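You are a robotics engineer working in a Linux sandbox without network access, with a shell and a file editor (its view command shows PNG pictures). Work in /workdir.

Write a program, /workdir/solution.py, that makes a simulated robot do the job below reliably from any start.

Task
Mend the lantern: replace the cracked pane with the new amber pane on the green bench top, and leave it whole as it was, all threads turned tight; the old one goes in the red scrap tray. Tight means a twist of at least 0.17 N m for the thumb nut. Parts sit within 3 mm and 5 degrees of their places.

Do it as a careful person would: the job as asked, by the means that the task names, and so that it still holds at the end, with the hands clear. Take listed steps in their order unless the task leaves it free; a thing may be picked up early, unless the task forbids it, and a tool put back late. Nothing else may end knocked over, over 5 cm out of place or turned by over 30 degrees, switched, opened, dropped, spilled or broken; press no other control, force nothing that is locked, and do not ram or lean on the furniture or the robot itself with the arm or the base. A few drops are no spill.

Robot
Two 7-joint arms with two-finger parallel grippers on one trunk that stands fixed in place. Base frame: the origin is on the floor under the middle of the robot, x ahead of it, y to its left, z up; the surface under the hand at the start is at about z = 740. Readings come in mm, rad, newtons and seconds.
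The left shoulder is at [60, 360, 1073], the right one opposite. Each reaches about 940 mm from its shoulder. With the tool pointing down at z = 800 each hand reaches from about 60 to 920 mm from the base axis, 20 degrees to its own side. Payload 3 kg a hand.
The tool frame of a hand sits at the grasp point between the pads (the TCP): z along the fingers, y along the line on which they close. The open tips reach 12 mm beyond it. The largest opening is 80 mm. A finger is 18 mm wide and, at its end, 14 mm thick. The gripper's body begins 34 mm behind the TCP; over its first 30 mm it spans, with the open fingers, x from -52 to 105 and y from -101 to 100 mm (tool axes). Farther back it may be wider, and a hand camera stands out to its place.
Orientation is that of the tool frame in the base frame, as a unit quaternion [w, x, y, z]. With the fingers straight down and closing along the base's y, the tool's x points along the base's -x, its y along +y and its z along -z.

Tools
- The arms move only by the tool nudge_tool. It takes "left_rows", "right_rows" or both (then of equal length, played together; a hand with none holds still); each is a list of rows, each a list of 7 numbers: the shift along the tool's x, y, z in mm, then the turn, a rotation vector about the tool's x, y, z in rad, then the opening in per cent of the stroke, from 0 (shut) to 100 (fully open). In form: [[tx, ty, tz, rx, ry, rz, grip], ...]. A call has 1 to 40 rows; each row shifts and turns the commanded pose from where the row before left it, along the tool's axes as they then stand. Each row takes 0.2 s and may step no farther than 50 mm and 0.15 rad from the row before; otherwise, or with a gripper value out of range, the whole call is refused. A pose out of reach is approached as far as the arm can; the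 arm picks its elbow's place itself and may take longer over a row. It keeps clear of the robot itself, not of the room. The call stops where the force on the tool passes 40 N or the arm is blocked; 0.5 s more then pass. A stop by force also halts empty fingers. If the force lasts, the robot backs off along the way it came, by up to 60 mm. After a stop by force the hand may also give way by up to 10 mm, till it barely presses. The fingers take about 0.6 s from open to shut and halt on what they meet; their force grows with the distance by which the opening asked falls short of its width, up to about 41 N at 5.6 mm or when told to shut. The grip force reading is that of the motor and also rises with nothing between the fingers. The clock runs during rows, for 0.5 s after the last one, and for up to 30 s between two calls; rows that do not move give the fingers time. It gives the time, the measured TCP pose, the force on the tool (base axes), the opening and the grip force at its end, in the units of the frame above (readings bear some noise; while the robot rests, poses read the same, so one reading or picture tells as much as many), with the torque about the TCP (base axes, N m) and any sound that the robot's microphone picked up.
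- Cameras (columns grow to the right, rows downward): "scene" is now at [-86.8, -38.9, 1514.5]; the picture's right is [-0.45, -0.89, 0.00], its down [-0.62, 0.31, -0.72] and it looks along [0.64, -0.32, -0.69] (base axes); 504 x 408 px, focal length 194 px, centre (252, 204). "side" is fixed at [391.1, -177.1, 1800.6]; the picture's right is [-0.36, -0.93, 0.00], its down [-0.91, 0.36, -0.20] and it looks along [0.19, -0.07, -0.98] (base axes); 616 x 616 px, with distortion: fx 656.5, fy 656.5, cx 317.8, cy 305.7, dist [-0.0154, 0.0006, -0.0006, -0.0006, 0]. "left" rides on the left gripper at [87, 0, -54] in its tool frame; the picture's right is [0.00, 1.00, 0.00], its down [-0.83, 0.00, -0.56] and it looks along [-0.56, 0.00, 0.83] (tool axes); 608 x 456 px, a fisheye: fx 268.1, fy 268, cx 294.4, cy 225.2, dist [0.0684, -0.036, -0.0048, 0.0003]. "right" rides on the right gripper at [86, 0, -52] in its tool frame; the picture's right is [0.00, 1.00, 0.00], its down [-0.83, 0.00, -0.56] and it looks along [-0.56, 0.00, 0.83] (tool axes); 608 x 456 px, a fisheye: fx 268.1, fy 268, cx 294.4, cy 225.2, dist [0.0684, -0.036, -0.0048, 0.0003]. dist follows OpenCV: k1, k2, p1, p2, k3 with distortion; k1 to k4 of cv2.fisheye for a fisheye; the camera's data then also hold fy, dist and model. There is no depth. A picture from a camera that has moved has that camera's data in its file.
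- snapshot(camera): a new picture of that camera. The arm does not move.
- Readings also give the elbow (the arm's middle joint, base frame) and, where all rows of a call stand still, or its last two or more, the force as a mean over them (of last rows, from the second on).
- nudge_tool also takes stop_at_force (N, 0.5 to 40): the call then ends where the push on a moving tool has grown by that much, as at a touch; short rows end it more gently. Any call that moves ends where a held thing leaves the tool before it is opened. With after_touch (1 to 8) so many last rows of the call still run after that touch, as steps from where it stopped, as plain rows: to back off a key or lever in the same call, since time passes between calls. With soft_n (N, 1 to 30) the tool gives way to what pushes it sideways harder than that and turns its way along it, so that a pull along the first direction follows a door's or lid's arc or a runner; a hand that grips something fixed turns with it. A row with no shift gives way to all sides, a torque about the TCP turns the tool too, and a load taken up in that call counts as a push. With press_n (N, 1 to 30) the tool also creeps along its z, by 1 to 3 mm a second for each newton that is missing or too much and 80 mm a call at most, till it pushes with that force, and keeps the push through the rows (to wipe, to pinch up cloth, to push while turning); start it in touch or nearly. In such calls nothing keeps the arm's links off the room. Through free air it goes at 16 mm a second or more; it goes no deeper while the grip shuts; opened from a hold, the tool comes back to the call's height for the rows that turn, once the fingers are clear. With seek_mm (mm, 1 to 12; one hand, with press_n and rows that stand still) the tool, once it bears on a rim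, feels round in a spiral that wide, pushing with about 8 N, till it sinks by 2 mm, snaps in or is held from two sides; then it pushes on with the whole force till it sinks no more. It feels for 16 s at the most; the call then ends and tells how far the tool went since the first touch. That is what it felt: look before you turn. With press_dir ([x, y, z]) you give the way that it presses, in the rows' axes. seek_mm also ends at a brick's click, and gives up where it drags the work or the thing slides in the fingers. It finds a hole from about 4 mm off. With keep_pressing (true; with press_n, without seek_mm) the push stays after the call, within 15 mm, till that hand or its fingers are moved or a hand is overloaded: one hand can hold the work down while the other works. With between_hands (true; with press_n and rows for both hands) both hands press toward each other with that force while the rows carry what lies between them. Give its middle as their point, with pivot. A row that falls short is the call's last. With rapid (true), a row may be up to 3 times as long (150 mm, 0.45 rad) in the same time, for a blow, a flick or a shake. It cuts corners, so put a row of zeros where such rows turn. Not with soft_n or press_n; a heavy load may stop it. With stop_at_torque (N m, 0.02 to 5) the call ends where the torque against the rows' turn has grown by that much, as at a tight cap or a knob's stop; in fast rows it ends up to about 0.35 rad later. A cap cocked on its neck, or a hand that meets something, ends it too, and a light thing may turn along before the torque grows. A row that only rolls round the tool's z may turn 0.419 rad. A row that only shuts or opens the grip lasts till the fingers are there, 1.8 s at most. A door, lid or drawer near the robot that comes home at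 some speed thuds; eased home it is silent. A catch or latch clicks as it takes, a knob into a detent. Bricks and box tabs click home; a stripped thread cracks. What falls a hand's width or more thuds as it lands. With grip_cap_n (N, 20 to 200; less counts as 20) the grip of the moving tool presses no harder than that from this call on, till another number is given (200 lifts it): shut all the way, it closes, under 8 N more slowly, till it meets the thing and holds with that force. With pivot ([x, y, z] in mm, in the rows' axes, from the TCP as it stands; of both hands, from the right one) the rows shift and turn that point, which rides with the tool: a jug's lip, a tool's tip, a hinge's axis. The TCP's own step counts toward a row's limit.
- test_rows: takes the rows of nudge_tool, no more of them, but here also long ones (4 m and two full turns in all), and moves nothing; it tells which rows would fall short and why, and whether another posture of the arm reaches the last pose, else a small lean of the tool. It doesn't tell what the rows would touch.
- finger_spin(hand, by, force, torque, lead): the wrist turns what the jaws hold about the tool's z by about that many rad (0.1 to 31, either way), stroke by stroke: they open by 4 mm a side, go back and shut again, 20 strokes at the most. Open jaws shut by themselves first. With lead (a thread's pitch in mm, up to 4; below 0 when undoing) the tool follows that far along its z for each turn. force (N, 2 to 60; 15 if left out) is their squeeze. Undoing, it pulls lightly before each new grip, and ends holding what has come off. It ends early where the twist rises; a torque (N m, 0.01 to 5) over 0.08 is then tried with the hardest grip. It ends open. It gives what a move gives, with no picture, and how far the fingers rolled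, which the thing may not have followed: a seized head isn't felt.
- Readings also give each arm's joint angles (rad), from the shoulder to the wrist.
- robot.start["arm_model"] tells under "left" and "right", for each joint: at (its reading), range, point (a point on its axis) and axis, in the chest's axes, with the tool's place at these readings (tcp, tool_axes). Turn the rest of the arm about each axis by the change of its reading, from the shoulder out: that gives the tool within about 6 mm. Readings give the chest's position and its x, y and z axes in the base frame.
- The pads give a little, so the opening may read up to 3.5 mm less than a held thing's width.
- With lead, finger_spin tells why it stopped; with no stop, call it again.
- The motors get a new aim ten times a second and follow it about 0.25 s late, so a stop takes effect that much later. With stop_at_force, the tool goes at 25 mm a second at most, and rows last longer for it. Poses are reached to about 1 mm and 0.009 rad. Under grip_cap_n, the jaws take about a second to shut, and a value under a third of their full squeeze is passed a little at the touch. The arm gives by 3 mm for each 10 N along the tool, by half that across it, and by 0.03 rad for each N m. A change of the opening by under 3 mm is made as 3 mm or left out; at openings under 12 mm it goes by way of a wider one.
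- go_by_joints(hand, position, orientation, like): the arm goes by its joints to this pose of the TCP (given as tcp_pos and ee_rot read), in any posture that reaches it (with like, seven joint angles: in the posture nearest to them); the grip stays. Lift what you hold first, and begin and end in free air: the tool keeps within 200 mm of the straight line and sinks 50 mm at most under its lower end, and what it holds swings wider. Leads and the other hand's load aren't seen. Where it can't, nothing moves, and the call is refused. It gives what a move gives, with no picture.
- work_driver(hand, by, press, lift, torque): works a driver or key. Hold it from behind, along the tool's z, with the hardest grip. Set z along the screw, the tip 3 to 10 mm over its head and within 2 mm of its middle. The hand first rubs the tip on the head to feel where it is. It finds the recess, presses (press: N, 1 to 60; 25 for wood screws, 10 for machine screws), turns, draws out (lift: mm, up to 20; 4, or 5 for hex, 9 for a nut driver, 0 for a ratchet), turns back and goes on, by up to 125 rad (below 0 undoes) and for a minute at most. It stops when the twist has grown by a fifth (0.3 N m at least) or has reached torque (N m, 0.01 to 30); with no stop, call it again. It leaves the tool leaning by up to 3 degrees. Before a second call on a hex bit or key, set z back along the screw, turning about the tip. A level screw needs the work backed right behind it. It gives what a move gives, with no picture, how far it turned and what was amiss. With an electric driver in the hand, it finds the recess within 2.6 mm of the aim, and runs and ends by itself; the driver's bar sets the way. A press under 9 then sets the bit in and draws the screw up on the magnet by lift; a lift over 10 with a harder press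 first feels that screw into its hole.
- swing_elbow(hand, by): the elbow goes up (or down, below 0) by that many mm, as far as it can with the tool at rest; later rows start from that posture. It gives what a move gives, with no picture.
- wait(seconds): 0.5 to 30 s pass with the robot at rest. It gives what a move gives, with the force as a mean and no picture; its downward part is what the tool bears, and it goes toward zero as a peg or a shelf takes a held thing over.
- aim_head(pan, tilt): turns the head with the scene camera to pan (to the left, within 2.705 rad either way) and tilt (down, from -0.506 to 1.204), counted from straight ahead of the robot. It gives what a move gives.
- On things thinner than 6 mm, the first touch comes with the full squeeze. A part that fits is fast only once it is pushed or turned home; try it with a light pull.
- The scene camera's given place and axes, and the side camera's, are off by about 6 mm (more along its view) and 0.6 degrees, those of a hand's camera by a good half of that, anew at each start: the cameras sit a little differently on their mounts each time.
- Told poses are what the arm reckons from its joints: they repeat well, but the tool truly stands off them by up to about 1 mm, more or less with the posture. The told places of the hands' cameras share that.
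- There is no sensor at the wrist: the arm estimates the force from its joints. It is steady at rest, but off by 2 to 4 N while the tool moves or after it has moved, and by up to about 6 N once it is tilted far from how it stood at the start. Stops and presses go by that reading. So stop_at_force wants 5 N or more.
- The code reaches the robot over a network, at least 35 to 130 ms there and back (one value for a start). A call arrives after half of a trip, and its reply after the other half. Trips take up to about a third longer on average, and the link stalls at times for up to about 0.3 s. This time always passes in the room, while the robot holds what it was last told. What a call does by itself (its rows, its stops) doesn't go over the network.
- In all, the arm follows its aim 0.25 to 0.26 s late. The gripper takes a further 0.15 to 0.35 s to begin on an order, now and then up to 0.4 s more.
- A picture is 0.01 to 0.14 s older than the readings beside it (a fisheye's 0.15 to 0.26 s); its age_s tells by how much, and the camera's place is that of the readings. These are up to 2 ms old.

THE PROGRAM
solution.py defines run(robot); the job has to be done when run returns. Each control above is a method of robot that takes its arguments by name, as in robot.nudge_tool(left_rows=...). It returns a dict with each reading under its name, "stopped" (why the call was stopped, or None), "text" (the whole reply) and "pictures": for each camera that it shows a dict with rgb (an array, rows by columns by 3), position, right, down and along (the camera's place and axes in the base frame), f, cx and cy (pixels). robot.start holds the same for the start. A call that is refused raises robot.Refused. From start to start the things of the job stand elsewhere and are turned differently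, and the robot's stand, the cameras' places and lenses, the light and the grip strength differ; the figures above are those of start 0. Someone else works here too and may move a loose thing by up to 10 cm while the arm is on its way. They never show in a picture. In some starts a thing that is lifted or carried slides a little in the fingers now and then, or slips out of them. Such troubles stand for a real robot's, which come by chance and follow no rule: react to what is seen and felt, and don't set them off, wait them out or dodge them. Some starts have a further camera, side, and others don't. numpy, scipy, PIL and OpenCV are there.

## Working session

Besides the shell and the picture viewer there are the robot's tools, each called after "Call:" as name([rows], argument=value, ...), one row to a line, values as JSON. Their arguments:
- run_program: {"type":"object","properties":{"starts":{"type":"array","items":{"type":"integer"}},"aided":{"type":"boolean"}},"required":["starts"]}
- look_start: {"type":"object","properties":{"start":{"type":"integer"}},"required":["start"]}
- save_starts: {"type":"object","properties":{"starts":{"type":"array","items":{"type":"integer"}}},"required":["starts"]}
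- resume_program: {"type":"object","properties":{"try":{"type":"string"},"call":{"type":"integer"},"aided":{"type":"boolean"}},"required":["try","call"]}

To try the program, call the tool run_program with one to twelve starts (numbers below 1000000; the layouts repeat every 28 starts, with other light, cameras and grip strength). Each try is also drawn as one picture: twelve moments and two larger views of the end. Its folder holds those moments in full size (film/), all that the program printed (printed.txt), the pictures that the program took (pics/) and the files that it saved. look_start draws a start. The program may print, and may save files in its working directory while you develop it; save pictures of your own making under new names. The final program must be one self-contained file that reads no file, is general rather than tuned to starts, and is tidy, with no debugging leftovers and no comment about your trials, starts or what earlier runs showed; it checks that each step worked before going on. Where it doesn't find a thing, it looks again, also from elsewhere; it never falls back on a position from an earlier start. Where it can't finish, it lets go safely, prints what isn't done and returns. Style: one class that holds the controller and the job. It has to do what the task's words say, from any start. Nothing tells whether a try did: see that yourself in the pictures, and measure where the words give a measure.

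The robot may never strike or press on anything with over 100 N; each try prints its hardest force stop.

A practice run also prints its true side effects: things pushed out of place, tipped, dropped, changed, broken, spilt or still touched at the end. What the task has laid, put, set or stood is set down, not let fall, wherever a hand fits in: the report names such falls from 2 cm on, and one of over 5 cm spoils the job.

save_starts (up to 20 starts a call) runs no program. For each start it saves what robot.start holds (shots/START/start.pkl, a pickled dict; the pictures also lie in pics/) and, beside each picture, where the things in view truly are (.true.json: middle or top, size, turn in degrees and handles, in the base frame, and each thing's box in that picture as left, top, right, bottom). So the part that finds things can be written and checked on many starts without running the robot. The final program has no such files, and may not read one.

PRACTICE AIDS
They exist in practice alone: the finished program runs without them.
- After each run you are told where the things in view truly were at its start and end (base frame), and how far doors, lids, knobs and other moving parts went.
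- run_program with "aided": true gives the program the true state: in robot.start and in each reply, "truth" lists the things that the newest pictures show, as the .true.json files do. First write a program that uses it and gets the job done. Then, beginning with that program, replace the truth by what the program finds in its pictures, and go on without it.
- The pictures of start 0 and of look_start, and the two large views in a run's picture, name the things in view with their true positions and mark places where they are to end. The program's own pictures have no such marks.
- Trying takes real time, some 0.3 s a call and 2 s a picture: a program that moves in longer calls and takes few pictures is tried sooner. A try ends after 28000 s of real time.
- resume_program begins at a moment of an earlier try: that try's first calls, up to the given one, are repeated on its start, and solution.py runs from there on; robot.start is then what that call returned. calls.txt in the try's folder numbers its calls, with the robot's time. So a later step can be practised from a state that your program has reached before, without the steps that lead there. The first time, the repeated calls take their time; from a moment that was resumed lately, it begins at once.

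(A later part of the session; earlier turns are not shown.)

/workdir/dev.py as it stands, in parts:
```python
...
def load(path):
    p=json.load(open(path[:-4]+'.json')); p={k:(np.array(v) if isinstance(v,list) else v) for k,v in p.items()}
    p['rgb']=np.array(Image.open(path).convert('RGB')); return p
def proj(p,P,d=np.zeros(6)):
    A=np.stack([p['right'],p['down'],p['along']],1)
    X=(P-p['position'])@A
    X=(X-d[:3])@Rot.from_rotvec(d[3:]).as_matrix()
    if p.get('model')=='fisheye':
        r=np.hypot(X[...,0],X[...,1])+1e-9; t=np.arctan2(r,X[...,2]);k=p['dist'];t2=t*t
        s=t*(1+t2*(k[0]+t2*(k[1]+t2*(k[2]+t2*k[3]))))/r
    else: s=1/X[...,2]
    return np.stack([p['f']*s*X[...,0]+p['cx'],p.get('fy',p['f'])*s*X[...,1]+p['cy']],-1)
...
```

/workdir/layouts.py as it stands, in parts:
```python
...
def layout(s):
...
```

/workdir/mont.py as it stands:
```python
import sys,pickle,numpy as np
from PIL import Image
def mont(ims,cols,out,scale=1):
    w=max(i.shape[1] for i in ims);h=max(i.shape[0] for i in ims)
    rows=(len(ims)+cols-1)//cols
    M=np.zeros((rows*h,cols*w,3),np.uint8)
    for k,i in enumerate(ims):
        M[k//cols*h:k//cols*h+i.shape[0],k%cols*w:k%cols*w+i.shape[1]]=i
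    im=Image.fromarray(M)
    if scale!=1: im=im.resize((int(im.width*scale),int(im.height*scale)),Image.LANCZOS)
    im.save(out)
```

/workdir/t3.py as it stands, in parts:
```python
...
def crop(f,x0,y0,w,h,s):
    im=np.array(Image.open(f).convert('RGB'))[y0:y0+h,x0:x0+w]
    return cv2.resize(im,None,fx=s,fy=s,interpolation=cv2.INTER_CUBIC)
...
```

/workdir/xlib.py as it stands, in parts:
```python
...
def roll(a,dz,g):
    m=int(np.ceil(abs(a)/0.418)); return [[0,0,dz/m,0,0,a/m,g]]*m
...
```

View /workdir/my/m.png

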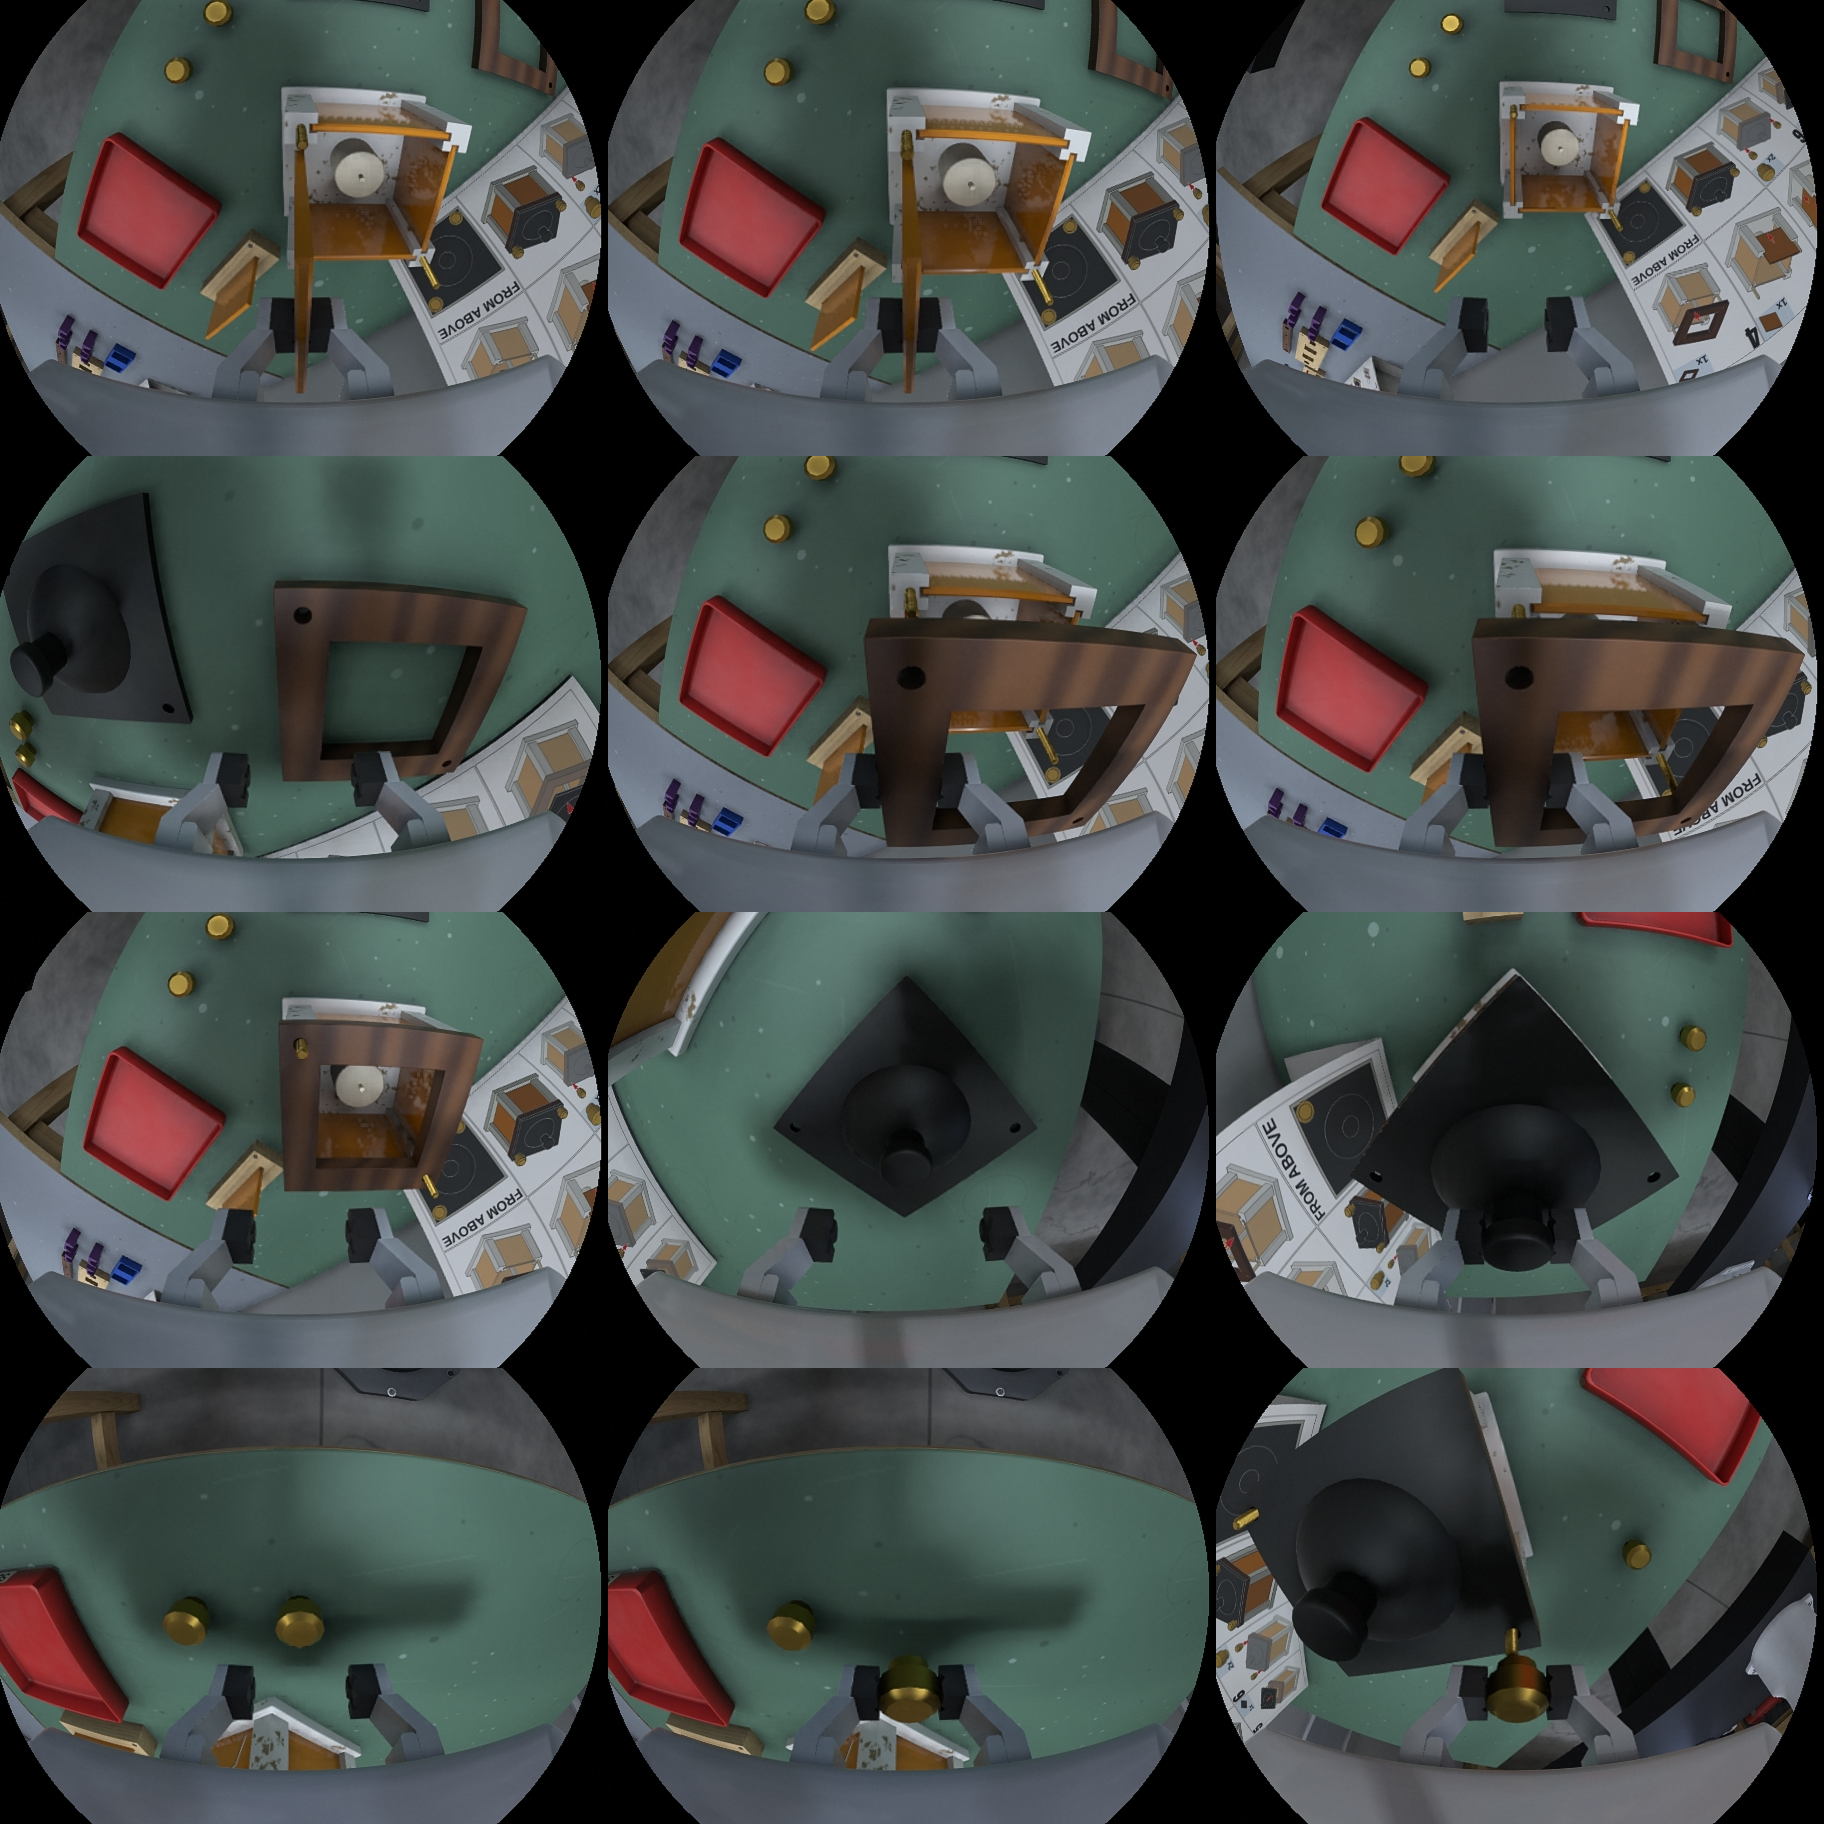

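```bash
cd /workdir; mkdir -p src; cat > src/a_geometry.py <<'E'
"""Mend the lantern: take it apart, swap the cracked pane and put it together again.

One arm does the work and looks with its own camera. Parts are found by their colours and then
placed exactly by fitting the edges of a small solid model to the pictures. Lengths are in mm,
angles in rad, and a pose is a 4 x 4 matrix in the base frame.
"""
from types import SimpleNamespace as Record

import cv2
import numpy as np
from scipy.spatial.transform import Rotation

# ---------------------------------------------------------------------------------- poses

UP = np.array([0.0, 0.0, 1.0])


def pose(place=(0, 0, 0), turn=(0, 0, 0)):
    """The pose with this origin and this rotation vector."""
    T = np.eye(4)
    T[:3, :3] = Rotation.from_rotvec(turn).as_matrix()
    T[:3, 3] = place
    return T


def upright(x, y, z, yaw):
    return pose((x, y, z), (0, 0, yaw))


def tool_down(place, yaw):
    """The tool pointing down, its x (the camera's side) toward yaw."""
    return pose(place, (0, 0, yaw)) @ pose(turn=(np.pi, 0, 0))


def shifted(T, by):
    return pose(by) @ T


def at_height(T, z):
    return shifted(T, (0, 0, z - T[2, 3]))


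def inverse(T):
    return np.linalg.inv(T)


def carry_points(T, points):
    return np.asarray(points, float) @ T[:3, :3].T + T[:3, 3]


def yaw_of(T):
    return np.arctan2(T[1, 0], T[0, 0])


def heading(yaw):
    return np.array([np.cos(yaw), np.sin(yaw), 0.0])


def bearing(vector):
    return np.arctan2(vector[1], vector[0])


def wrapped(angle, period=2 * np.pi):
    return (angle + period / 2) % period - period / 2


def turn_between(A, B):
    """The rotation vector from A to B, in A's axes."""
    return Rotation.from_matrix(A[:3, :3].T @ B[:3, :3]).as_rotvec()


def gap(A, B):
    """The level distance between two poses."""
    return np.linalg.norm(A[:2, 3] - B[:2, 3])


def unit(vectors):
    return vectors / (np.linalg.norm(vectors, axis=-1, keepdims=True) + 1e-9)

E
cat > src/b_models.py <<'E'

# --------------------------------------------------------------------------------- models

# How each material looks when the picture is scaled to give the bench top its colour here.
COLOURS = {"bench": (80, 120, 100), "black": (30, 31, 33), "wood": (85, 60, 45),
           "white": (140, 142, 146), "amber": (130, 80, 20), "brass": (125, 105, 40),
           "red": (140, 35, 40), "pine": (165, 145, 105), "paper": (165, 168, 175),
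           "hand": (100, 105, 115)}
MATERIALS = list(COLOURS)
PALETTE = np.array(list(COLOURS.values()), float)


def solid(material, x, y, z, round_=False, sharp=True):
    """A box or an upright cylinder between these bounds; sharp if its edges can be trusted."""
    low, high = np.sort(np.array([x, y, z], float)).T
    return Record(material=MATERIALS.index(material), middle=(low + high) / 2,
                  half=(high - low) / 2, round=round_, sharp=sharp)


def rod(material, radius, z, x=0.0, y=0.0, sharp=True):
    return solid(material, (x - radius, x + radius), (y - radius, y + radius), z, True, sharp)


def moved(solids, by):
    return [Record(**{**vars(s), "middle": s.middle + by}) for s in solids]


def ring(material, outer, inner, z):
    """Four bars around an opening; outer and inner are the half sizes in x and y."""
    return ([solid(material, (-outer[0], outer[0]), (s * inner[1], s * outer[1]), z) for s in (-1, 1)]
            + [solid(material, (s * inner[0], s * outer[0]), (-inner[1], inner[1]), z) for s in (-1, 1)])


def hand_solids(width):
    """The gripper at this opening, in the tool frame, as far as it hides things from its camera."""
    solids = [solid("hand", (-52, 33), (-101, 101), (-50, -33), sharp=False)]
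    for s in (-1, 1):
        solids += [solid("hand", (-11, 11), (s * width / 2, s * (width / 2 + 15)), (-14, 13), sharp=False),
                   solid("hand", (-13, 13), (s * (width / 2 + 2), s * (width / 2 + 30)), (-34, -6), sharp=False)]
    return solids


# Every part has its origin in the middle of its underside.
WALL = 52.0  # from the lantern's axis to its panes, and to its studs in x and y
PANE_TOP, POST_TOP, STUD_TOP = 87.0, 100.0, 134.0
SEAT = {"pane": 12.0, "frame": 100.0, "roof": 114.0, "nut": 120.0}  # heights in the lantern
STUDS = [(-WALL, -WALL), (WALL, WALL)]
BODY = ([solid("white", (-68, 68), (-68, 68), (0, 12)), rod("paper", 20, (12, 62), sharp=False)]
        + [solid("white", (a * 42, a * 62), (b * 42, b * 62), (12, POST_TOP)) for a in (-1, 1) for b in (-1, 1)]
        + [rod("brass", 3, (POST_TOP, STUD_TOP - 2), x, y) for x, y in STUDS])
PANE = [solid("amber", (-46.5, 46.5), (-2.5, 2.5), (0, PANE_TOP))]
FRAME = ring("wood", (64, 64), (40, 40), (0, 14))
ROOF = [solid("black", (-64, 64), (-64, 64), (0, 6)), rod("black", 34, (6, 16), sharp=False),
        rod("black", 22, (16, 26), sharp=False), rod("black", 13.5, (26, 48), sharp=False)]
NUT = [rod("brass", 9, (0, 6)), rod("brass", 12.3, (6, 20)), rod("brass", 10, (20, 22), sharp=False)]
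TRAY = ring("red", (85, 75), (81, 71), (0, 25)) + [solid("red", (-81, 81), (-71, 71), (0, 4), sharp=False)]

E
cat > src/c_vision.py <<'E'

# --------------------------------------------------------------------------------- vision

def thing(solids, T):
    return Record(solids=solids, T=T)


def make_view(picture, mount=np.eye(4), hidden_by=()):
    """A picture with its colours scaled to the bench top's, and the camera that took it."""
    rgb = picture["rgb"].astype(np.float32)
    soft = cv2.GaussianBlur(rgb, (0, 0), 1.5)[::3, ::3].reshape(-1, 3) + 1
    green = soft[(soft[:, 1] > 1.22 * soft[:, 0]) & (soft[:, 1] > 1.05 * soft[:, 2]) & (soft[:, 1] > 40)]
    if len(green) > 100:
        rgb *= PALETTE[0] / np.median(green[green[:, 1] >= np.median(green[:, 1])], 0)
    told = np.eye(4)
    told[:3] = np.stack([picture[k] for k in ("right", "down", "along", "position")], 1)
    return Record(rgb=cv2.GaussianBlur(rgb, (0, 0), 0.7), told=told, T=told @ mount, hidden_by=list(hidden_by),
                  focal=np.array([picture["f"], picture.get("fy", picture["f"])]),
                  centre=np.array([picture["cx"], picture["cy"]]),
                  dist=picture["dist"] if picture.get("model") == "fisheye" else None)


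def lens(view, angle):
    """How far from the centre, in focal lengths, a ray at this angle to the axis is imaged."""
    if view.dist is None:
        return np.tan(np.minimum(angle, 1.5))
    return angle * np.polyval([*view.dist[::-1], 1.0], np.minimum(angle, 1.3) ** 2)


def project(view, points, T=None):
    T = view.T if T is None else T
    local = (points - T[:3, 3]) @ T[:3, :3]
    radius = np.hypot(local[..., 0], local[..., 1]) + 1e-9
    scale = lens(view, np.arctan2(radius, local[..., 2])) / radius
    return local[..., :2] * scale[..., None] * view.focal + view.centre


def rays_through(view, pixels):
    flat = (pixels - view.centre) / view.focal
    table = np.linspace(0, 1.45, 300)
    angle = np.interp(np.linalg.norm(flat, axis=-1), lens(view, table), table)[..., None]
    return np.concatenate([unit(flat) * np.sin(angle), np.cos(angle)], -1) @ view.T[:3, :3].T


def in_picture(view, pixels, margin=3):
    rows, columns = view.rgb.shape[:2]
    inside = ((pixels > margin) & (pixels < (columns - margin, rows - margin))).all(-1)
    if view.dist is not None:
        inside &= np.linalg.norm((pixels - view.centre) / view.focal, axis=-1) < 1.1
    return inside


def sample(image, pixels):
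    pixels = pixels.astype(np.float32)
    return cv2.remap(image, pixels[..., 0], pixels[..., 1], cv2.INTER_LINEAR)


def cast(origin, rays, things):
    """For each ray the distance to the first solid, its material and whether its top is hit."""
    depth = np.full(len(rays), np.inf)
    material = np.zeros(len(rays), int)
    top = np.zeros(len(rays), bool)
    for item in things:
        start = carry_points(inverse(item.T), origin)
        way = rays @ item.T[:3, :3] + 1e-12
        for s in item.solids:
            o = start - s.middle
            a, b = (-s.half - o) / way, (s.half - o) / way
            near, far = np.minimum(a, b), np.maximum(a, b)
            if s.round:
                square = (way[:, :2] ** 2).sum(1)
                middle = -(way[:, :2] @ o[:2]) / square
                spread = middle ** 2 - (o[:2] @ o[:2] - s.half[0] ** 2) / square
                spread = np.where(spread > 0, np.sqrt(np.abs(spread)), -1e6)
                near[:, :2], far[:, :2] = (middle - spread)[:, None], (middle + spread)[:, None]
            enter = near.max(1)
            hit = (enter < far.min(1)) & (enter > 0) & (enter < depth)
            depth[hit], material[hit], top[hit] = enter[hit], s.material, (near[:, 2] == enter)[hit]
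    return depth, material, top


def edge_points(solids, eye):
    """Points along the solids' edges and outlines as seen from eye, and the edges' directions."""
    points, directions = [], []

    def line(middle, axis, half):
        count = max(2, int(half / 1.5))
        direction = np.eye(3)[axis]
        points.append(middle + np.outer((np.arange(count) + 0.5) / count * 2 - 1, direction * half))
        directions.append(np.tile(direction, (count, 1)))

    for s in solids:
        if s.sharp and s.round:
            around = np.linspace(0, 2 * np.pi, int(8 + 3 * s.half[0]), endpoint=False)
            outward = np.stack([np.cos(around), np.sin(around), 0 * around], 1)
            toward = eye - s.middle
            graze = np.arccos(min(1.0, s.half[0] / (np.hypot(*toward[:2]) + 1e-9)))
            for sign in (-1, 1):
                points.append(s.middle + outward * s.half[0] + sign * s.half[2] * UP)
                directions.append(np.cross(UP, outward))
                line(s.middle + heading(bearing(toward) + sign * graze) * s.half[0], 2, s.half[2])
        elif s.sharp:
            for axis in range(3):
                for signs in ((0, 1, 1), (0, 1, -1), (0, -1, 1), (0, -1, -1)):
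                    line(s.middle + np.roll(signs, axis) * s.half, axis, s.half[axis])
    return np.concatenate(points), np.concatenate(directions)


def find_edges(view, item, others, reach):
    """Look, up to reach pixels across each visible edge of the item, for the change of colour
    that is due there. Gives the model points, the pixels found, their normals and weights."""
    eye = view.T[:3, 3]
    points, directions = edge_points(item.solids, carry_points(inverse(item.T), eye))
    world = carry_points(item.T, points)
    pixels = project(view, world)
    along = project(view, carry_points(item.T, points + directions)) - pixels
    normals = unit(along)[:, ::-1] * (1, -1)
    sides = np.concatenate([pixels - normals, pixels + normals])
    hits = cast(eye, rays_through(view, sides), [item, *others, *view.hidden_by])
    depth, material, top = (h.reshape(2, -1) for h in hits)
    distance = np.linalg.norm(world - eye, axis=1)
    own = cast(eye, unit(world - eye), [item, *others, *view.hidden_by])[0] > distance - 1.0
    shade = np.where(top | (material == 0), 1.0, 0.75)[..., None]
    change = np.diff(PALETTE[material] * shade, axis=0)[0]
    keep = (own & np.isfinite(depth).any(0) & (np.linalg.norm(change, axis=1) > 25)
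            & (material != MATERIALS.index("hand")).all(0) & in_picture(view, pixels, reach + 2))
    points, pixels, normals, change = points[keep], pixels[keep], normals[keep], unit(change[keep])
    if not keep.any():
        return points, pixels, normals, np.zeros(0)
    offsets = np.arange(-reach - 1.5, reach + 1.6, 0.5)
    profile = (sample(view.rgb, pixels[:, None] + normals[:, None] * offsets[:, None]) * change[:, None]).sum(-1)
    slope, offsets = profile[:, 4:] - profile[:, :-4], offsets[2:-2]
    peak = (slope[:, 1:-1] >= slope[:, :-2]) & (slope[:, 1:-1] > slope[:, 2:])
    merit = peak * np.sqrt(np.maximum(slope[:, 1:-1], 0)) / (1 + (offsets[1:-1] / reach) ** 2)
    best = merit.argmax(1) + 1
    before, here, after = (slope[np.arange(len(best)), best + k] for k in (-1, 0, 1))
    shift = offsets[best] + 0.25 * np.clip((after - before) / np.maximum(2 * here - before - after, 1e-6), -1, 1)
    weights = np.clip((here - 5) / 20, 0, 1) * (merit.max(1) > 0)
    return points, pixels + normals * shift[:, None], normals, weights


def fit(item, views, others=(), play=(20, 20, 0, 0, 0, 0.3), reaches=(8, 5, 3, 2, 2), mount_play=(0,) * 6):
    """Move the item, and with mount_play also the camera on its mount, till the edges agree.
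    play is how far each of the six freedoms may be off. Gives the pose, the share of the
    edges that were found where they are due, and their number."""
    spread = np.array([*play, *mount_play], float)
    free = np.flatnonzero(spread)
    first, mount = item.T, inverse(views[0].told) @ views[0].T
    state = np.zeros(12)

    def misses(s, found):
        T, camera = first @ pose(s[:3], s[3:6]), mount @ pose(s[6:9], s[9:])
        return np.concatenate([((project(v, carry_points(T, points), v.told @ camera) - pixels) * normals).sum(1)
                               for v, (points, pixels, normals, _) in zip(views, found)])

    for reach in reaches:
        placed = thing(item.solids, first @ pose(state[:3], state[3:6]))
        found = [find_edges(view, placed, others, reach) for view in views]
        weights = np.concatenate([f[3] for f in found])
        if (weights > 0).sum() < 8:
            return Record(T=first, share=0.0, count=0)
        for _ in range(3):
            miss = misses(state, found)
            slopes = np.stack([(misses(state + np.eye(12)[k] * spread[k] * 1e-3, found) - miss) * 1e3 for k in free], 1)
            trust = weights / (1 + (miss / (0.3 * reach)) ** 2)
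            normal = slopes.T @ (slopes * trust[:, None]) + np.eye(len(free))
            state[free] -= spread[free] * np.linalg.solve(normal, slopes.T @ (trust * miss) + state[free] / spread[free])
        for view in views:
            view.T = view.told @ mount @ pose(state[6:9], state[9:])
    agreed = (np.abs(misses(state, found)) < 1.0) & (weights > 0)
    return Record(T=first @ pose(state[:3], state[3:6]), share=agreed.mean(), count=int(agreed.sum()))

E
cat > build.sh <<'E'
#!/bin/bash
cd /workdir; cat src/[a-z]_*.py > core.py
E
chmod +x build.sh; ./build.sh
cat > dv.py <<'E'
import pickle,sys,time
sys.path.insert(0,'/workdir')
from core import *
from mont import mont
np.set_printoptions(suppress=True,precision=3,linewidth=200)
def toolpose(o,h):
    q=o[h+'_ee_rot'];T=np.eye(4);T[:3,:3]=Rotation.from_quat([*q[1:],q[0]]).as_matrix();T[:3,3]=o[h+'_tcp_pos'];return T
def lview(l,h,mount=np.eye(4)):
    return make_view(l['pic'],mount,[thing(hand_solids(l['o'][h+'_gripper_width']),toolpose(l['o'],h))])
def tpose(t):
    return upright(*t['centre'][:2],t['centre'][2]-t['size'][2]/2,np.radians(t['yaw']))
def tget(truth,name): return [t for t in truth if t['name']==name and 'centre' in t]
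def overlay(view,item,others=(),k=2,reach=2,crop=None,outline=False):
    im=cv2.resize(np.clip(view.rgb*1.3,0,255).astype(np.uint8),None,fx=k,fy=k,interpolation=cv2.INTER_CUBIC)
    if outline:
        H,W=im.shape[:2];px=(np.stack(np.meshgrid(np.arange(W),np.arange(H)),-1).reshape(-1,2)+.5)/k-.5
        d,m,t=cast(view.T[:3,3],rays_through(view,px),[item,*others,*view.hidden_by]);lab=(m*2+t).reshape(H,W)
        e=(lab!=np.roll(lab,1,0))|(lab!=np.roll(lab,1,1));im[e]=(0,255,255)
    else:
        pts,px,n,w=find_edges(view,item,others,reach)
        if len(pts):
            q=project(view,carry_points(item.T,pts));e=np.abs(((q-px)*n).sum(1))
            for a,b,ww,ee in zip(q,px,w,e):
                c=(0,0,255) if ww<=0 else (0,255,0) if ee<.5 else (255,255,0) if ee<1 else (255,0,0)
                cv2.circle(im,tuple(int(v) for v in np.round((a+.5)*k-.5)),1,c,-1)
    if crop is not None:
        c=project(view,carry_points(item.T,[0,0,crop[0]]))*k;r=crop[1]*k
        im=cv2.getRectSubPix(im,(2*r,2*r),(float(round(c[0])),float(round(c[1]))))
    return im
def walls(skip=None):
    out=[]
    for k,(x,y) in enumerate([(0,-52),(52,0),(0,52),(-52,0)]):
        if k!=skip: out.append(solid('amber',(-42,42) if x==0 else (x-2.5,x+2.5),(-42,42) if y==0 else (y-2.5,y+2.5),(12,99)))
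    return out
CLOSED=BODY+walls()+moved(FRAME,(0,0,100))+moved(ROOF,(0,0,114))+sum([moved(NUT,(x,y,120)) for x,y in STUDS],[])
E
cat > t4.py <<'E'
from dv import *
for s in (0,4,9,15,18,20,23,24):
    L=pickle.load(open(f'runs/009_start{s}/log.pkl','rb'));h='right' if s in(0,15,20,23) else 'left'
    L=[l for l in L if l['tag'] in('a','b','c','d1','e','f','g','h')]
    T=tpose(tget(L[0]['truth'],'white lantern')[0])
    V=[lview(l,h) for l in L]
    t=time.time()
    r=fit(thing(CLOSED,T),V,play=(20,20,0,0,0,.3),reaches=(12,8,8,5,3,2,2),mount_play=(4,4,8,.01,.01,.01))
    M=inverse(V[0].told)@V[0].T
    print(s,T[:3,3],r.T[:3,3],np.degrees(yaw_of(r.T)-yaw_of(T)).round(2),round(r.share,2),r.count,M[:3,3],turn_between(np.eye(4),M),round(time.time()-t,1))
    print('   ',[(tuple((fit(thing(CLOSED,r.T),[v]).T[:2,3]-r.T[:2,3]).round(1).tolist())) for v in V])
    np.save(f'my/mount{s}.npy',M)
    if s==0: mont([overlay(v,thing(CLOSED,r.T),crop=(100,150)) for v in V[:8]]+[overlay(V[0],thing(CLOSED,r.T),k=1,outline=True)],3,'my/m.png')
E
python3 t4.py
```

```text
0 [ 621. -303.  740.] [ 621.787 -303.034  740.   ] 0.43 0.78 4193 [ -2.105   1.311 -10.742] [ 0.001 -0.001  0.004] 2.7
    [(0.0, 0.0), (0.0, -0.2), (-0.2, -0.1), (0.1, 0.1), (0.0, 0.1), (0.2, 0.1), (-0.3, -0.0), (0.3, -0.1)]
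4 [613. 298. 740.] [612.816 297.339 740.   ] 0.24 0.63 2958 [ 0.651 -0.205  2.96 ] [-0.006 -0.002 -0.001] 2.8
    [(-0.4, -0.3), (0.1, -0.3), (-0.4, 0.7), (0.2, 0.1), (-0.1, 0.0), (0.1, -0.0), (0.0, 0.1), (1.3, -0.3)]
9 [669.  48. 740.] [669.086  47.841 740.   ] -0.16 0.7 3254 [-4.573 -0.167 -2.395] [-0.003  0.006 -0.001] 2.8
    [(-0.2, -0.2), (-0.1, 0.2), (-0.0, -0.1), (-0.1, -0.0), (0.0, 0.2), (0.1, -0.1), (0.1, -0.0), (0.8, -0.7)]
15 [ 593. -220.  740.] [ 592.157 -220.633  740.   ] 0.16 0.68 3542 [ 3.947 -2.978  0.771] [-0.003  0.004 -0.004] 2.8
    [(-0.2, -0.2), (0.1, 0.0), (-0.1, -0.2), (0.3, -0.1), (0.1, 0.4), (0.8, 0.2), (-0.3, 0.1), (1.1, 0.4)]
18 [634. 257. 740.] [634.055 257.314 740.   ] -0.37 0.67 3213 [ 1.349 -0.857 -4.563] [-0.003  0.004  0.001] 2.7
    [(-0.4, -0.6), (-0.1, -0.2), (-0.1, 0.2), (-0.0, 0.1), (-0.0, 0.2), (0.1, -0.2), (0.3, 0.1), (1.2, -0.7)]
20 [ 480. -256.  740.] [ 479.327 -256.408  740.   ] 0.19 0.72 3575 [-3.23   6.055 -1.86 ] [0.006 0.003 0.001] 2.8
    [(-0.2, 0.1), (-0.2, 0.0), (0.2, 0.2), (0.1, -0.0), (-0.0, -0.1), (0.5, -0.3), (-0.2, -0.0), (1.2, -0.2)]
23 [ 447. -340.  740.] [ 448.122 -340.264  740.   ] 0.08 0.65 3457 [-2.875  1.941 -0.489] [-0.002  0.005 -0.008] 2.8
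    [(-0.2, -0.0), (-0.3, 0.2), (0.3, 0.1), (-0.1, -0.3), (-0.1, -0.2), (0.7, -0.2), (-0.4, 0.2), (2.5, -0.5)]
24 [707.  69. 740.] [706.839  68.917 740.   ] 0.2 0.69 3460 [ 3.764 -3.531 -3.008] [ 0.004 -0.002  0.002] 2.8
    [(-0.2, -0.3), (-0.1, -0.1), (-0.0, 0.1), (0.1, 0.1), (-0.2, 0.5), (-0.1, 0.0), (0.1, -0.1), (0.5, -0.5)]
```

View /workdir/my/m.png

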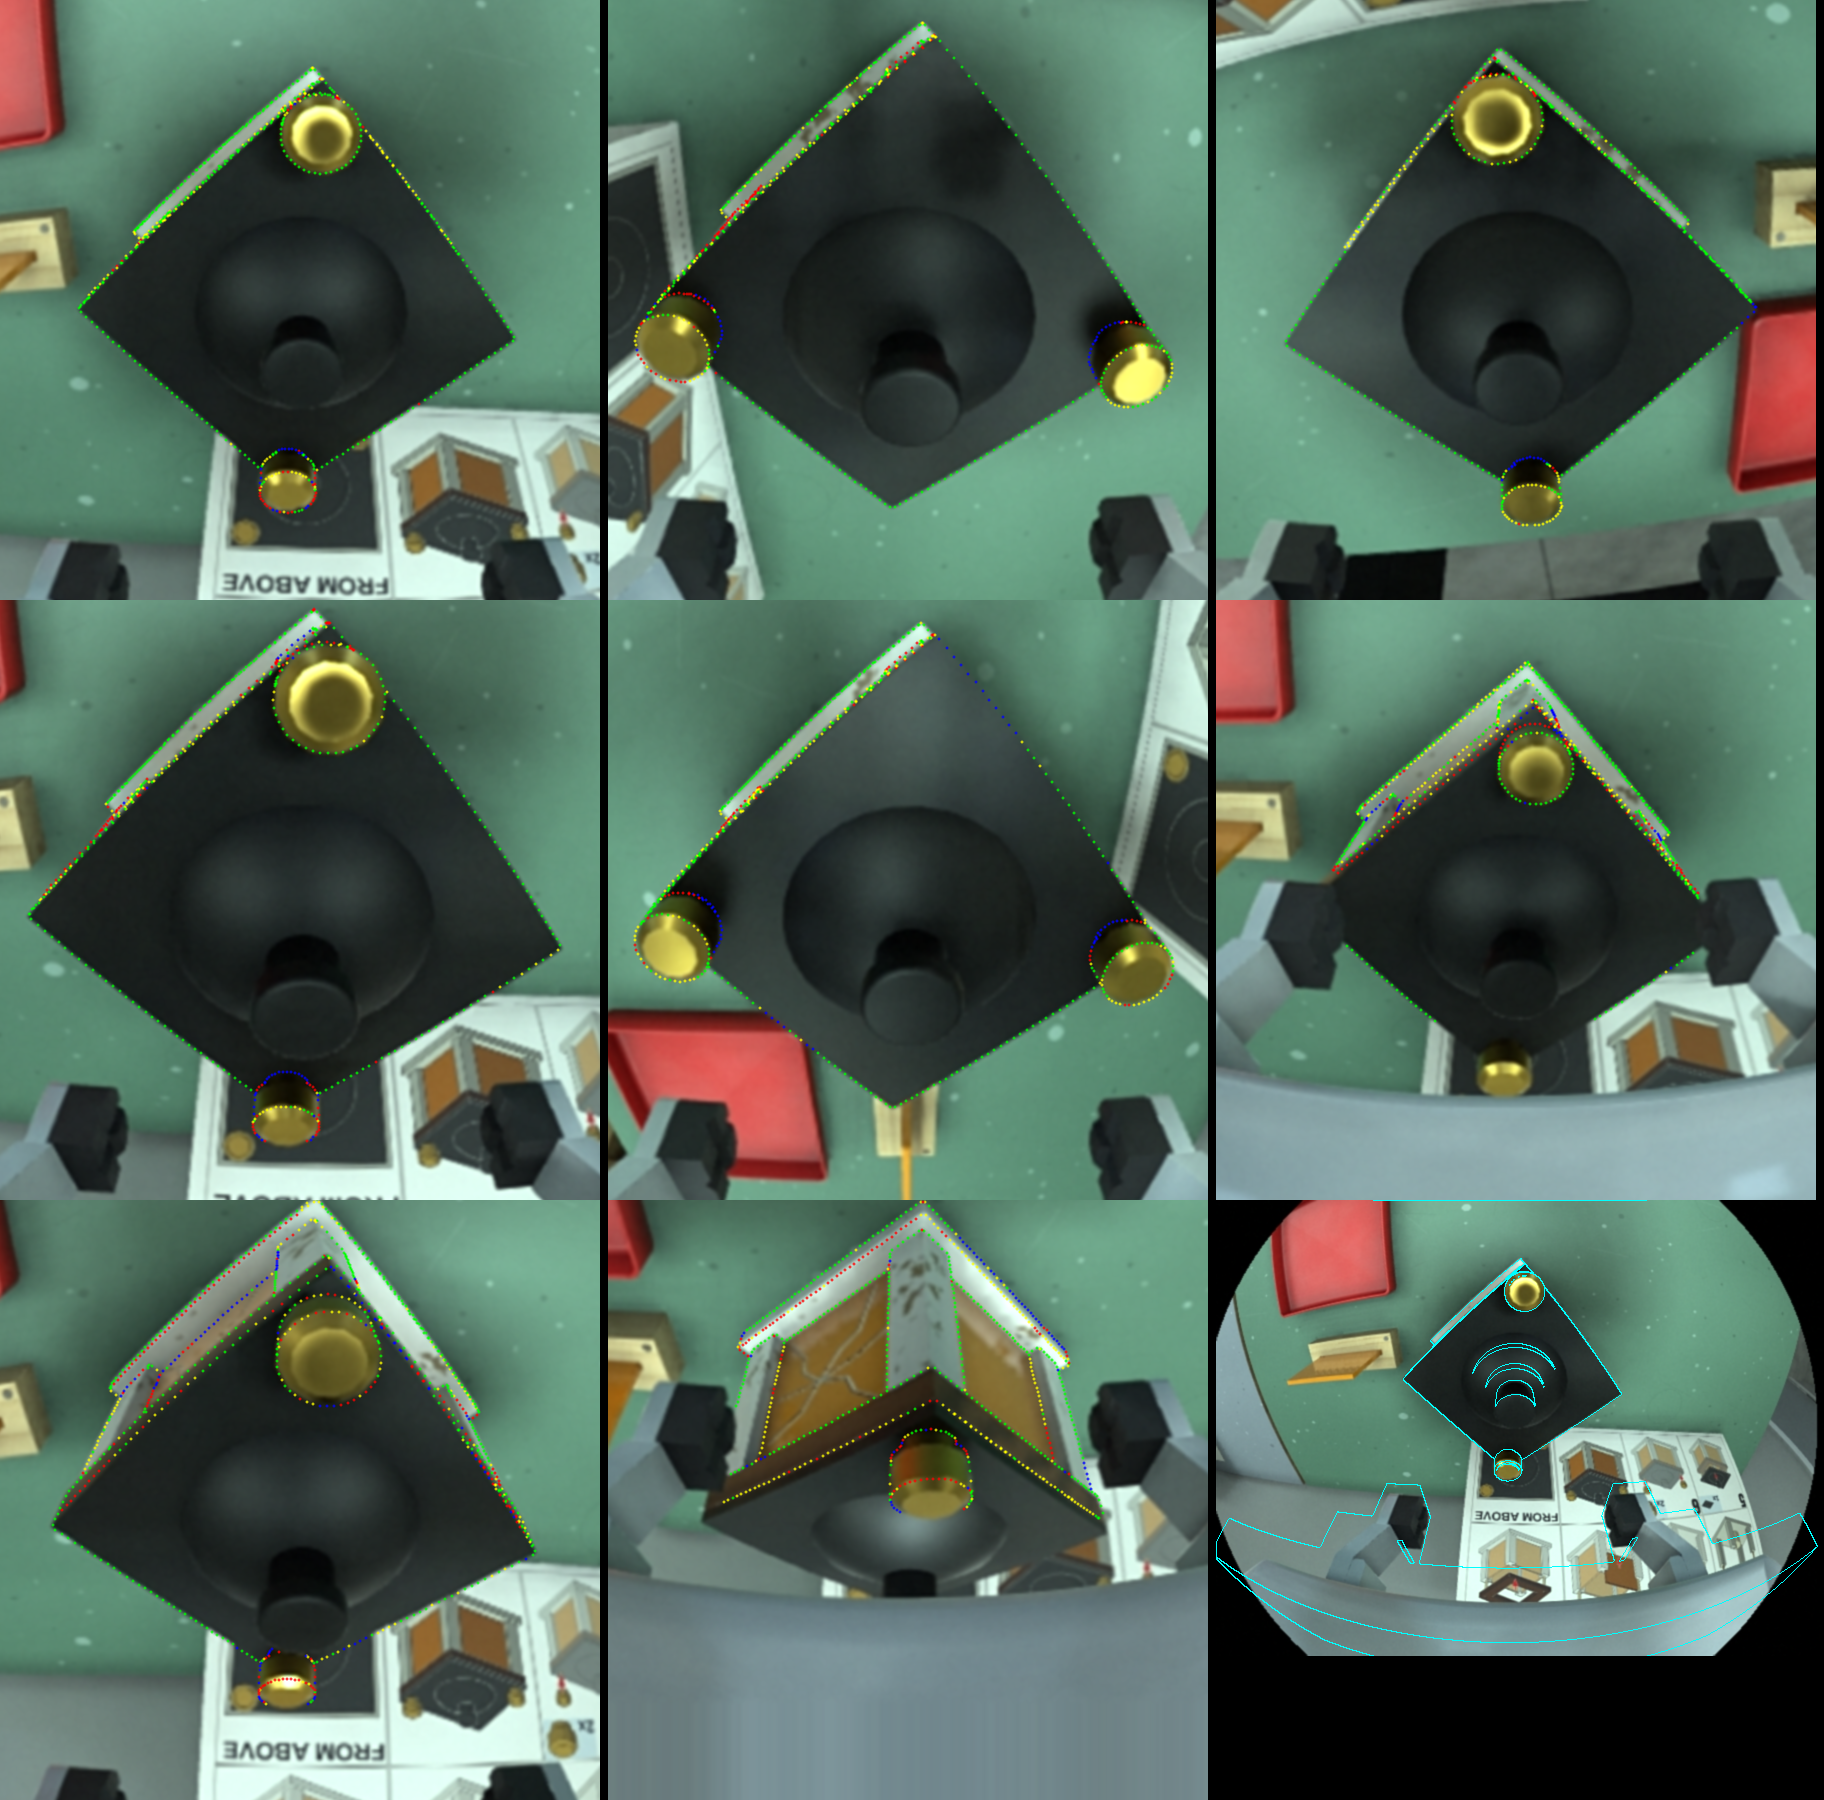

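```bash
cd /workdir; cat > t5.py <<'E'
from dv import *
ims=[]
for s in (0,4,9,15,18,20,23,24):
    L=pickle.load(open(f'runs/009_start{s}/log.pkl','rb'));h='right' if s in(0,15,20,23) else 'left'
    l=L[1];v=lview(l,h);C=inverse(toolpose(l['o'],h))@v.told
    M=np.load(f'my/mount{s}.npy');C2=C@M
    print(s,h,C[:3,3],C2[:3,3],v.focal,v.centre,v.dist,l['o'][h+'_gripper_width'])
    v=lview(l,h,M)
    ims.append(overlay(v,thing(CLOSED,pose((0,0,-1000))),k=2,outline=True)[500:900,160:1060])
mont(ims,2,'my/m.png')
E
python3 t5.py
```

```text
0 right [ 85.3     0.271 -51.3  ] [ 90.261  -1.821 -60.921] [268.1 268. ] [294.4 225.2] [ 0.068 -0.036 -0.005  0.   ] 80.1
4 left [ 86.95  -0.06 -53.94] [ 85.459   0.584 -51.373] [268.1 268. ] [294.4 225.2] [ 0.068 -0.036 -0.005  0.   ] 80.0
9 left [ 86.621  -0.311 -54.   ] [ 88.099  -4.887 -55.885] [268.1 268. ] [294.4 225.2] [ 0.068 -0.036 -0.005  0.   ] 80.2
15 right [ 87.4  -0.1 -52. ] [ 89.433   3.845 -49.688] [268.1 268. ] [294.4 225.2] [ 0.068 -0.036 -0.005  0.   ] 80.0
18 left [ 87.286  -0.269 -53.939] [ 90.563   1.074 -57.232] [268.1 268. ] [294.4 225.2] [ 0.068 -0.036 -0.005  0.   ] 80.0
20 right [ 87.2  -0.3 -52.1] [ 83.238  -3.537 -57.038] [268.1 268. ] [294.4 225.2] [ 0.068 -0.036 -0.005  0.   ] 80.0
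23 right [ 86.001   0.528 -52.1  ] [ 84.677  -2.349 -53.598] [268.1 268. ] [294.4 225.2] [ 0.068 -0.036 -0.005  0.   ] 80.1
24 left [ 86.579   0.354 -53.866] [ 91.19    4.118 -54.375] [268.1 268. ] [294.4 225.2] [ 0.068 -0.036 -0.005  0.   ] 80.2
```

View /workdir/my/m.png

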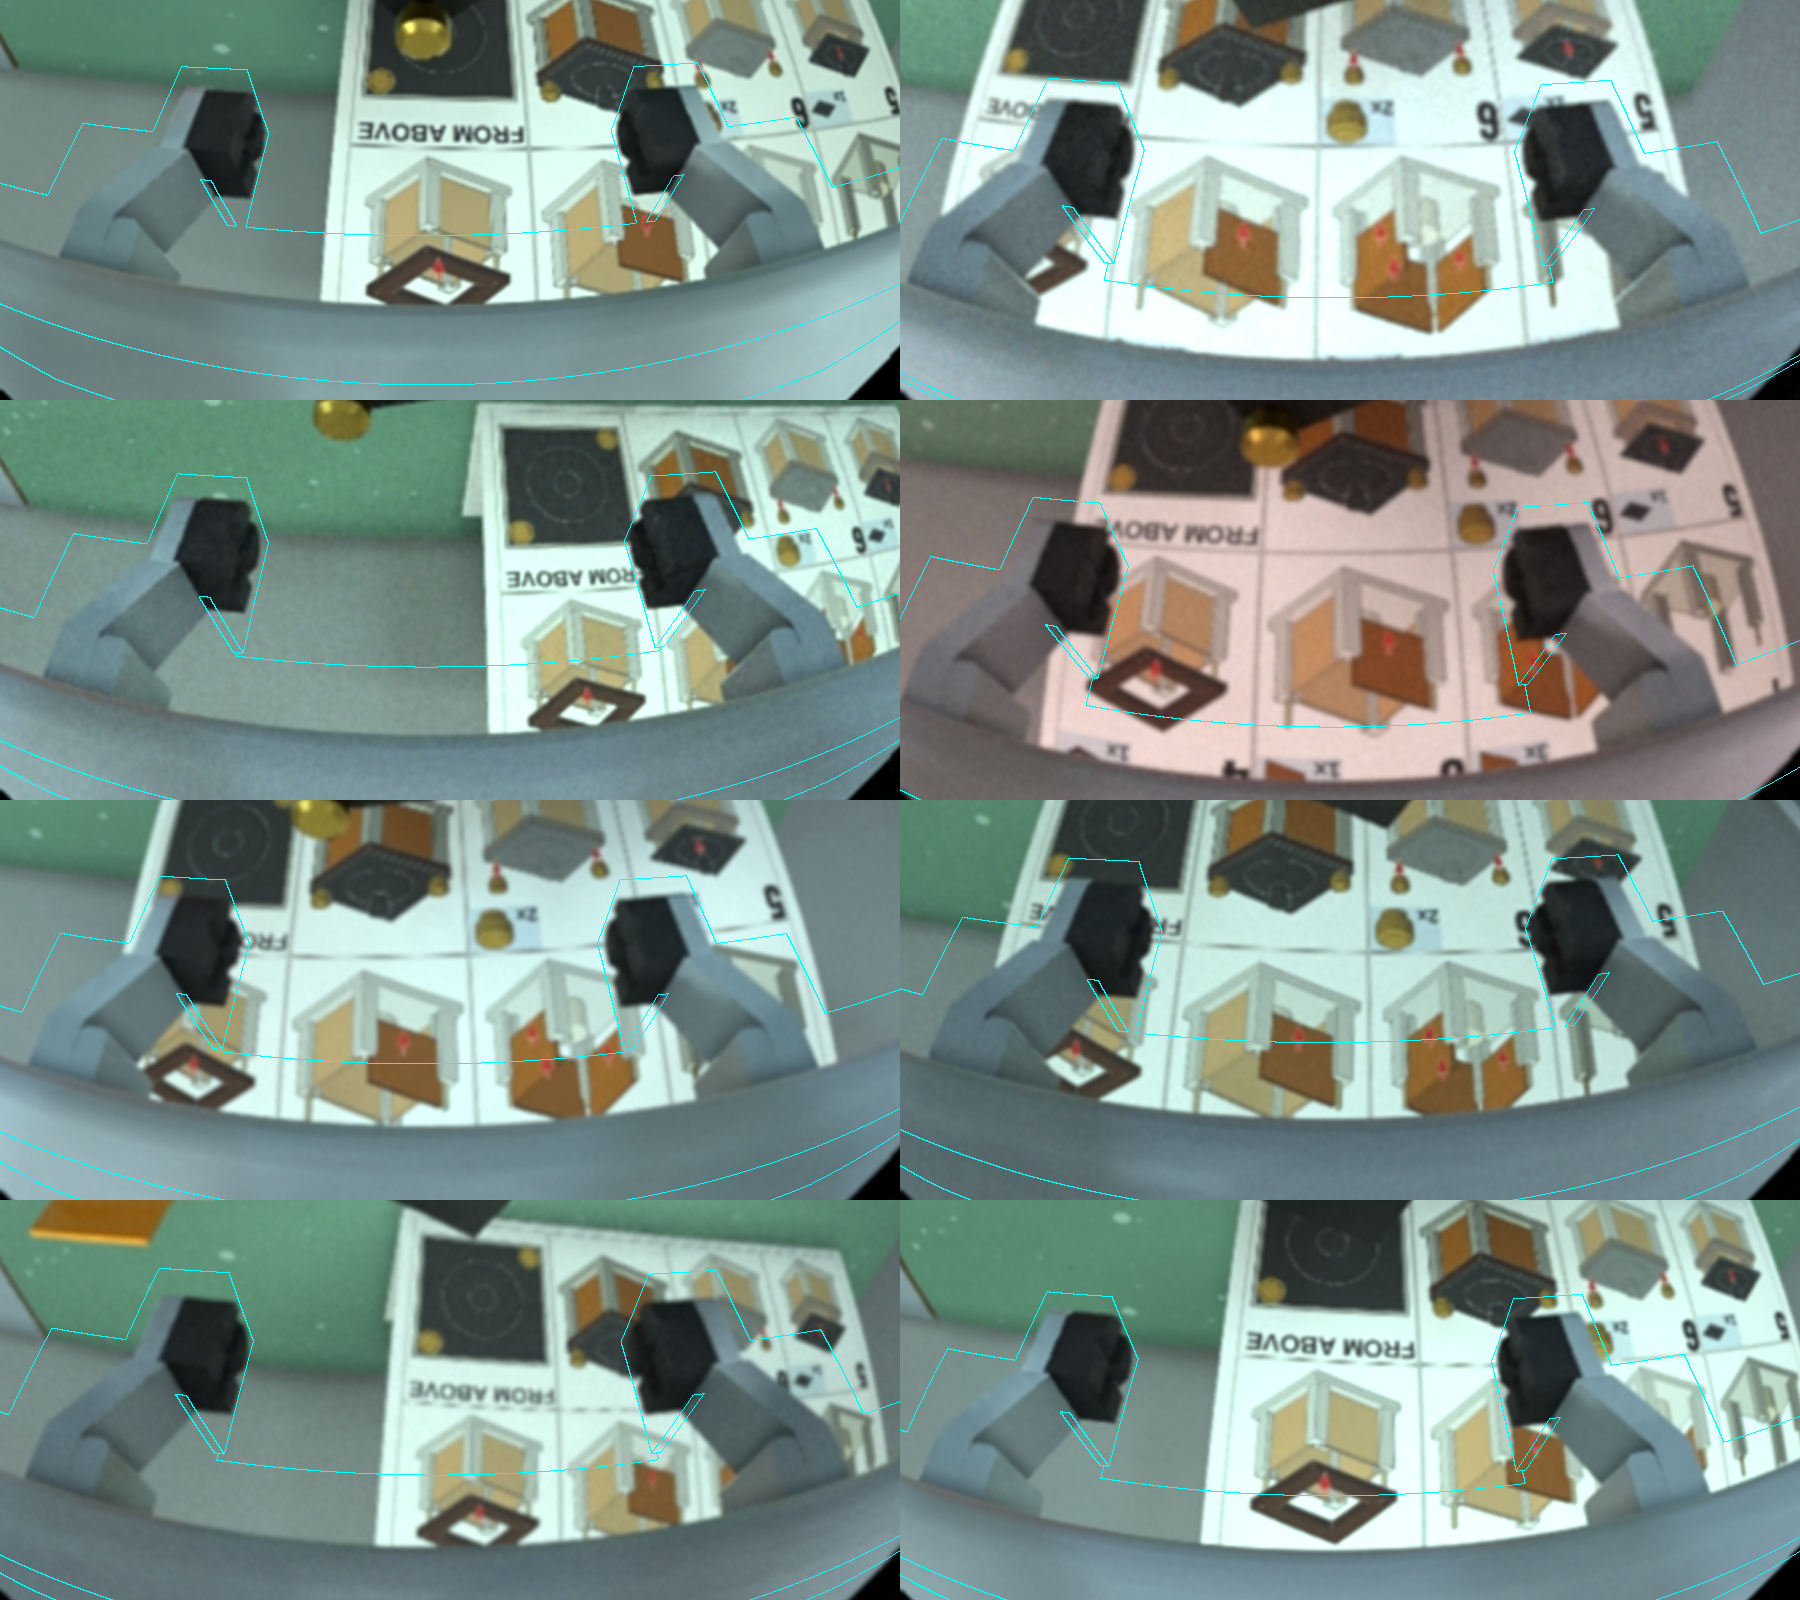

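```bash
cd /workdir; cat > t6.py <<'E'
from dv import *
ims=[]
for s in range(28):
    st=pickle.load(open(f'shots/{s}/start.pkl','rb'))
    from layouts import layout
    h='left' if layout(s)['white lantern']['centre'][1]>0 else 'right'
    ims.append(st['pictures'][h]['rgb'])
mont(ims,5,'my/m.png',.62)
E
python3 t6.py
```

```text
(no output)
```

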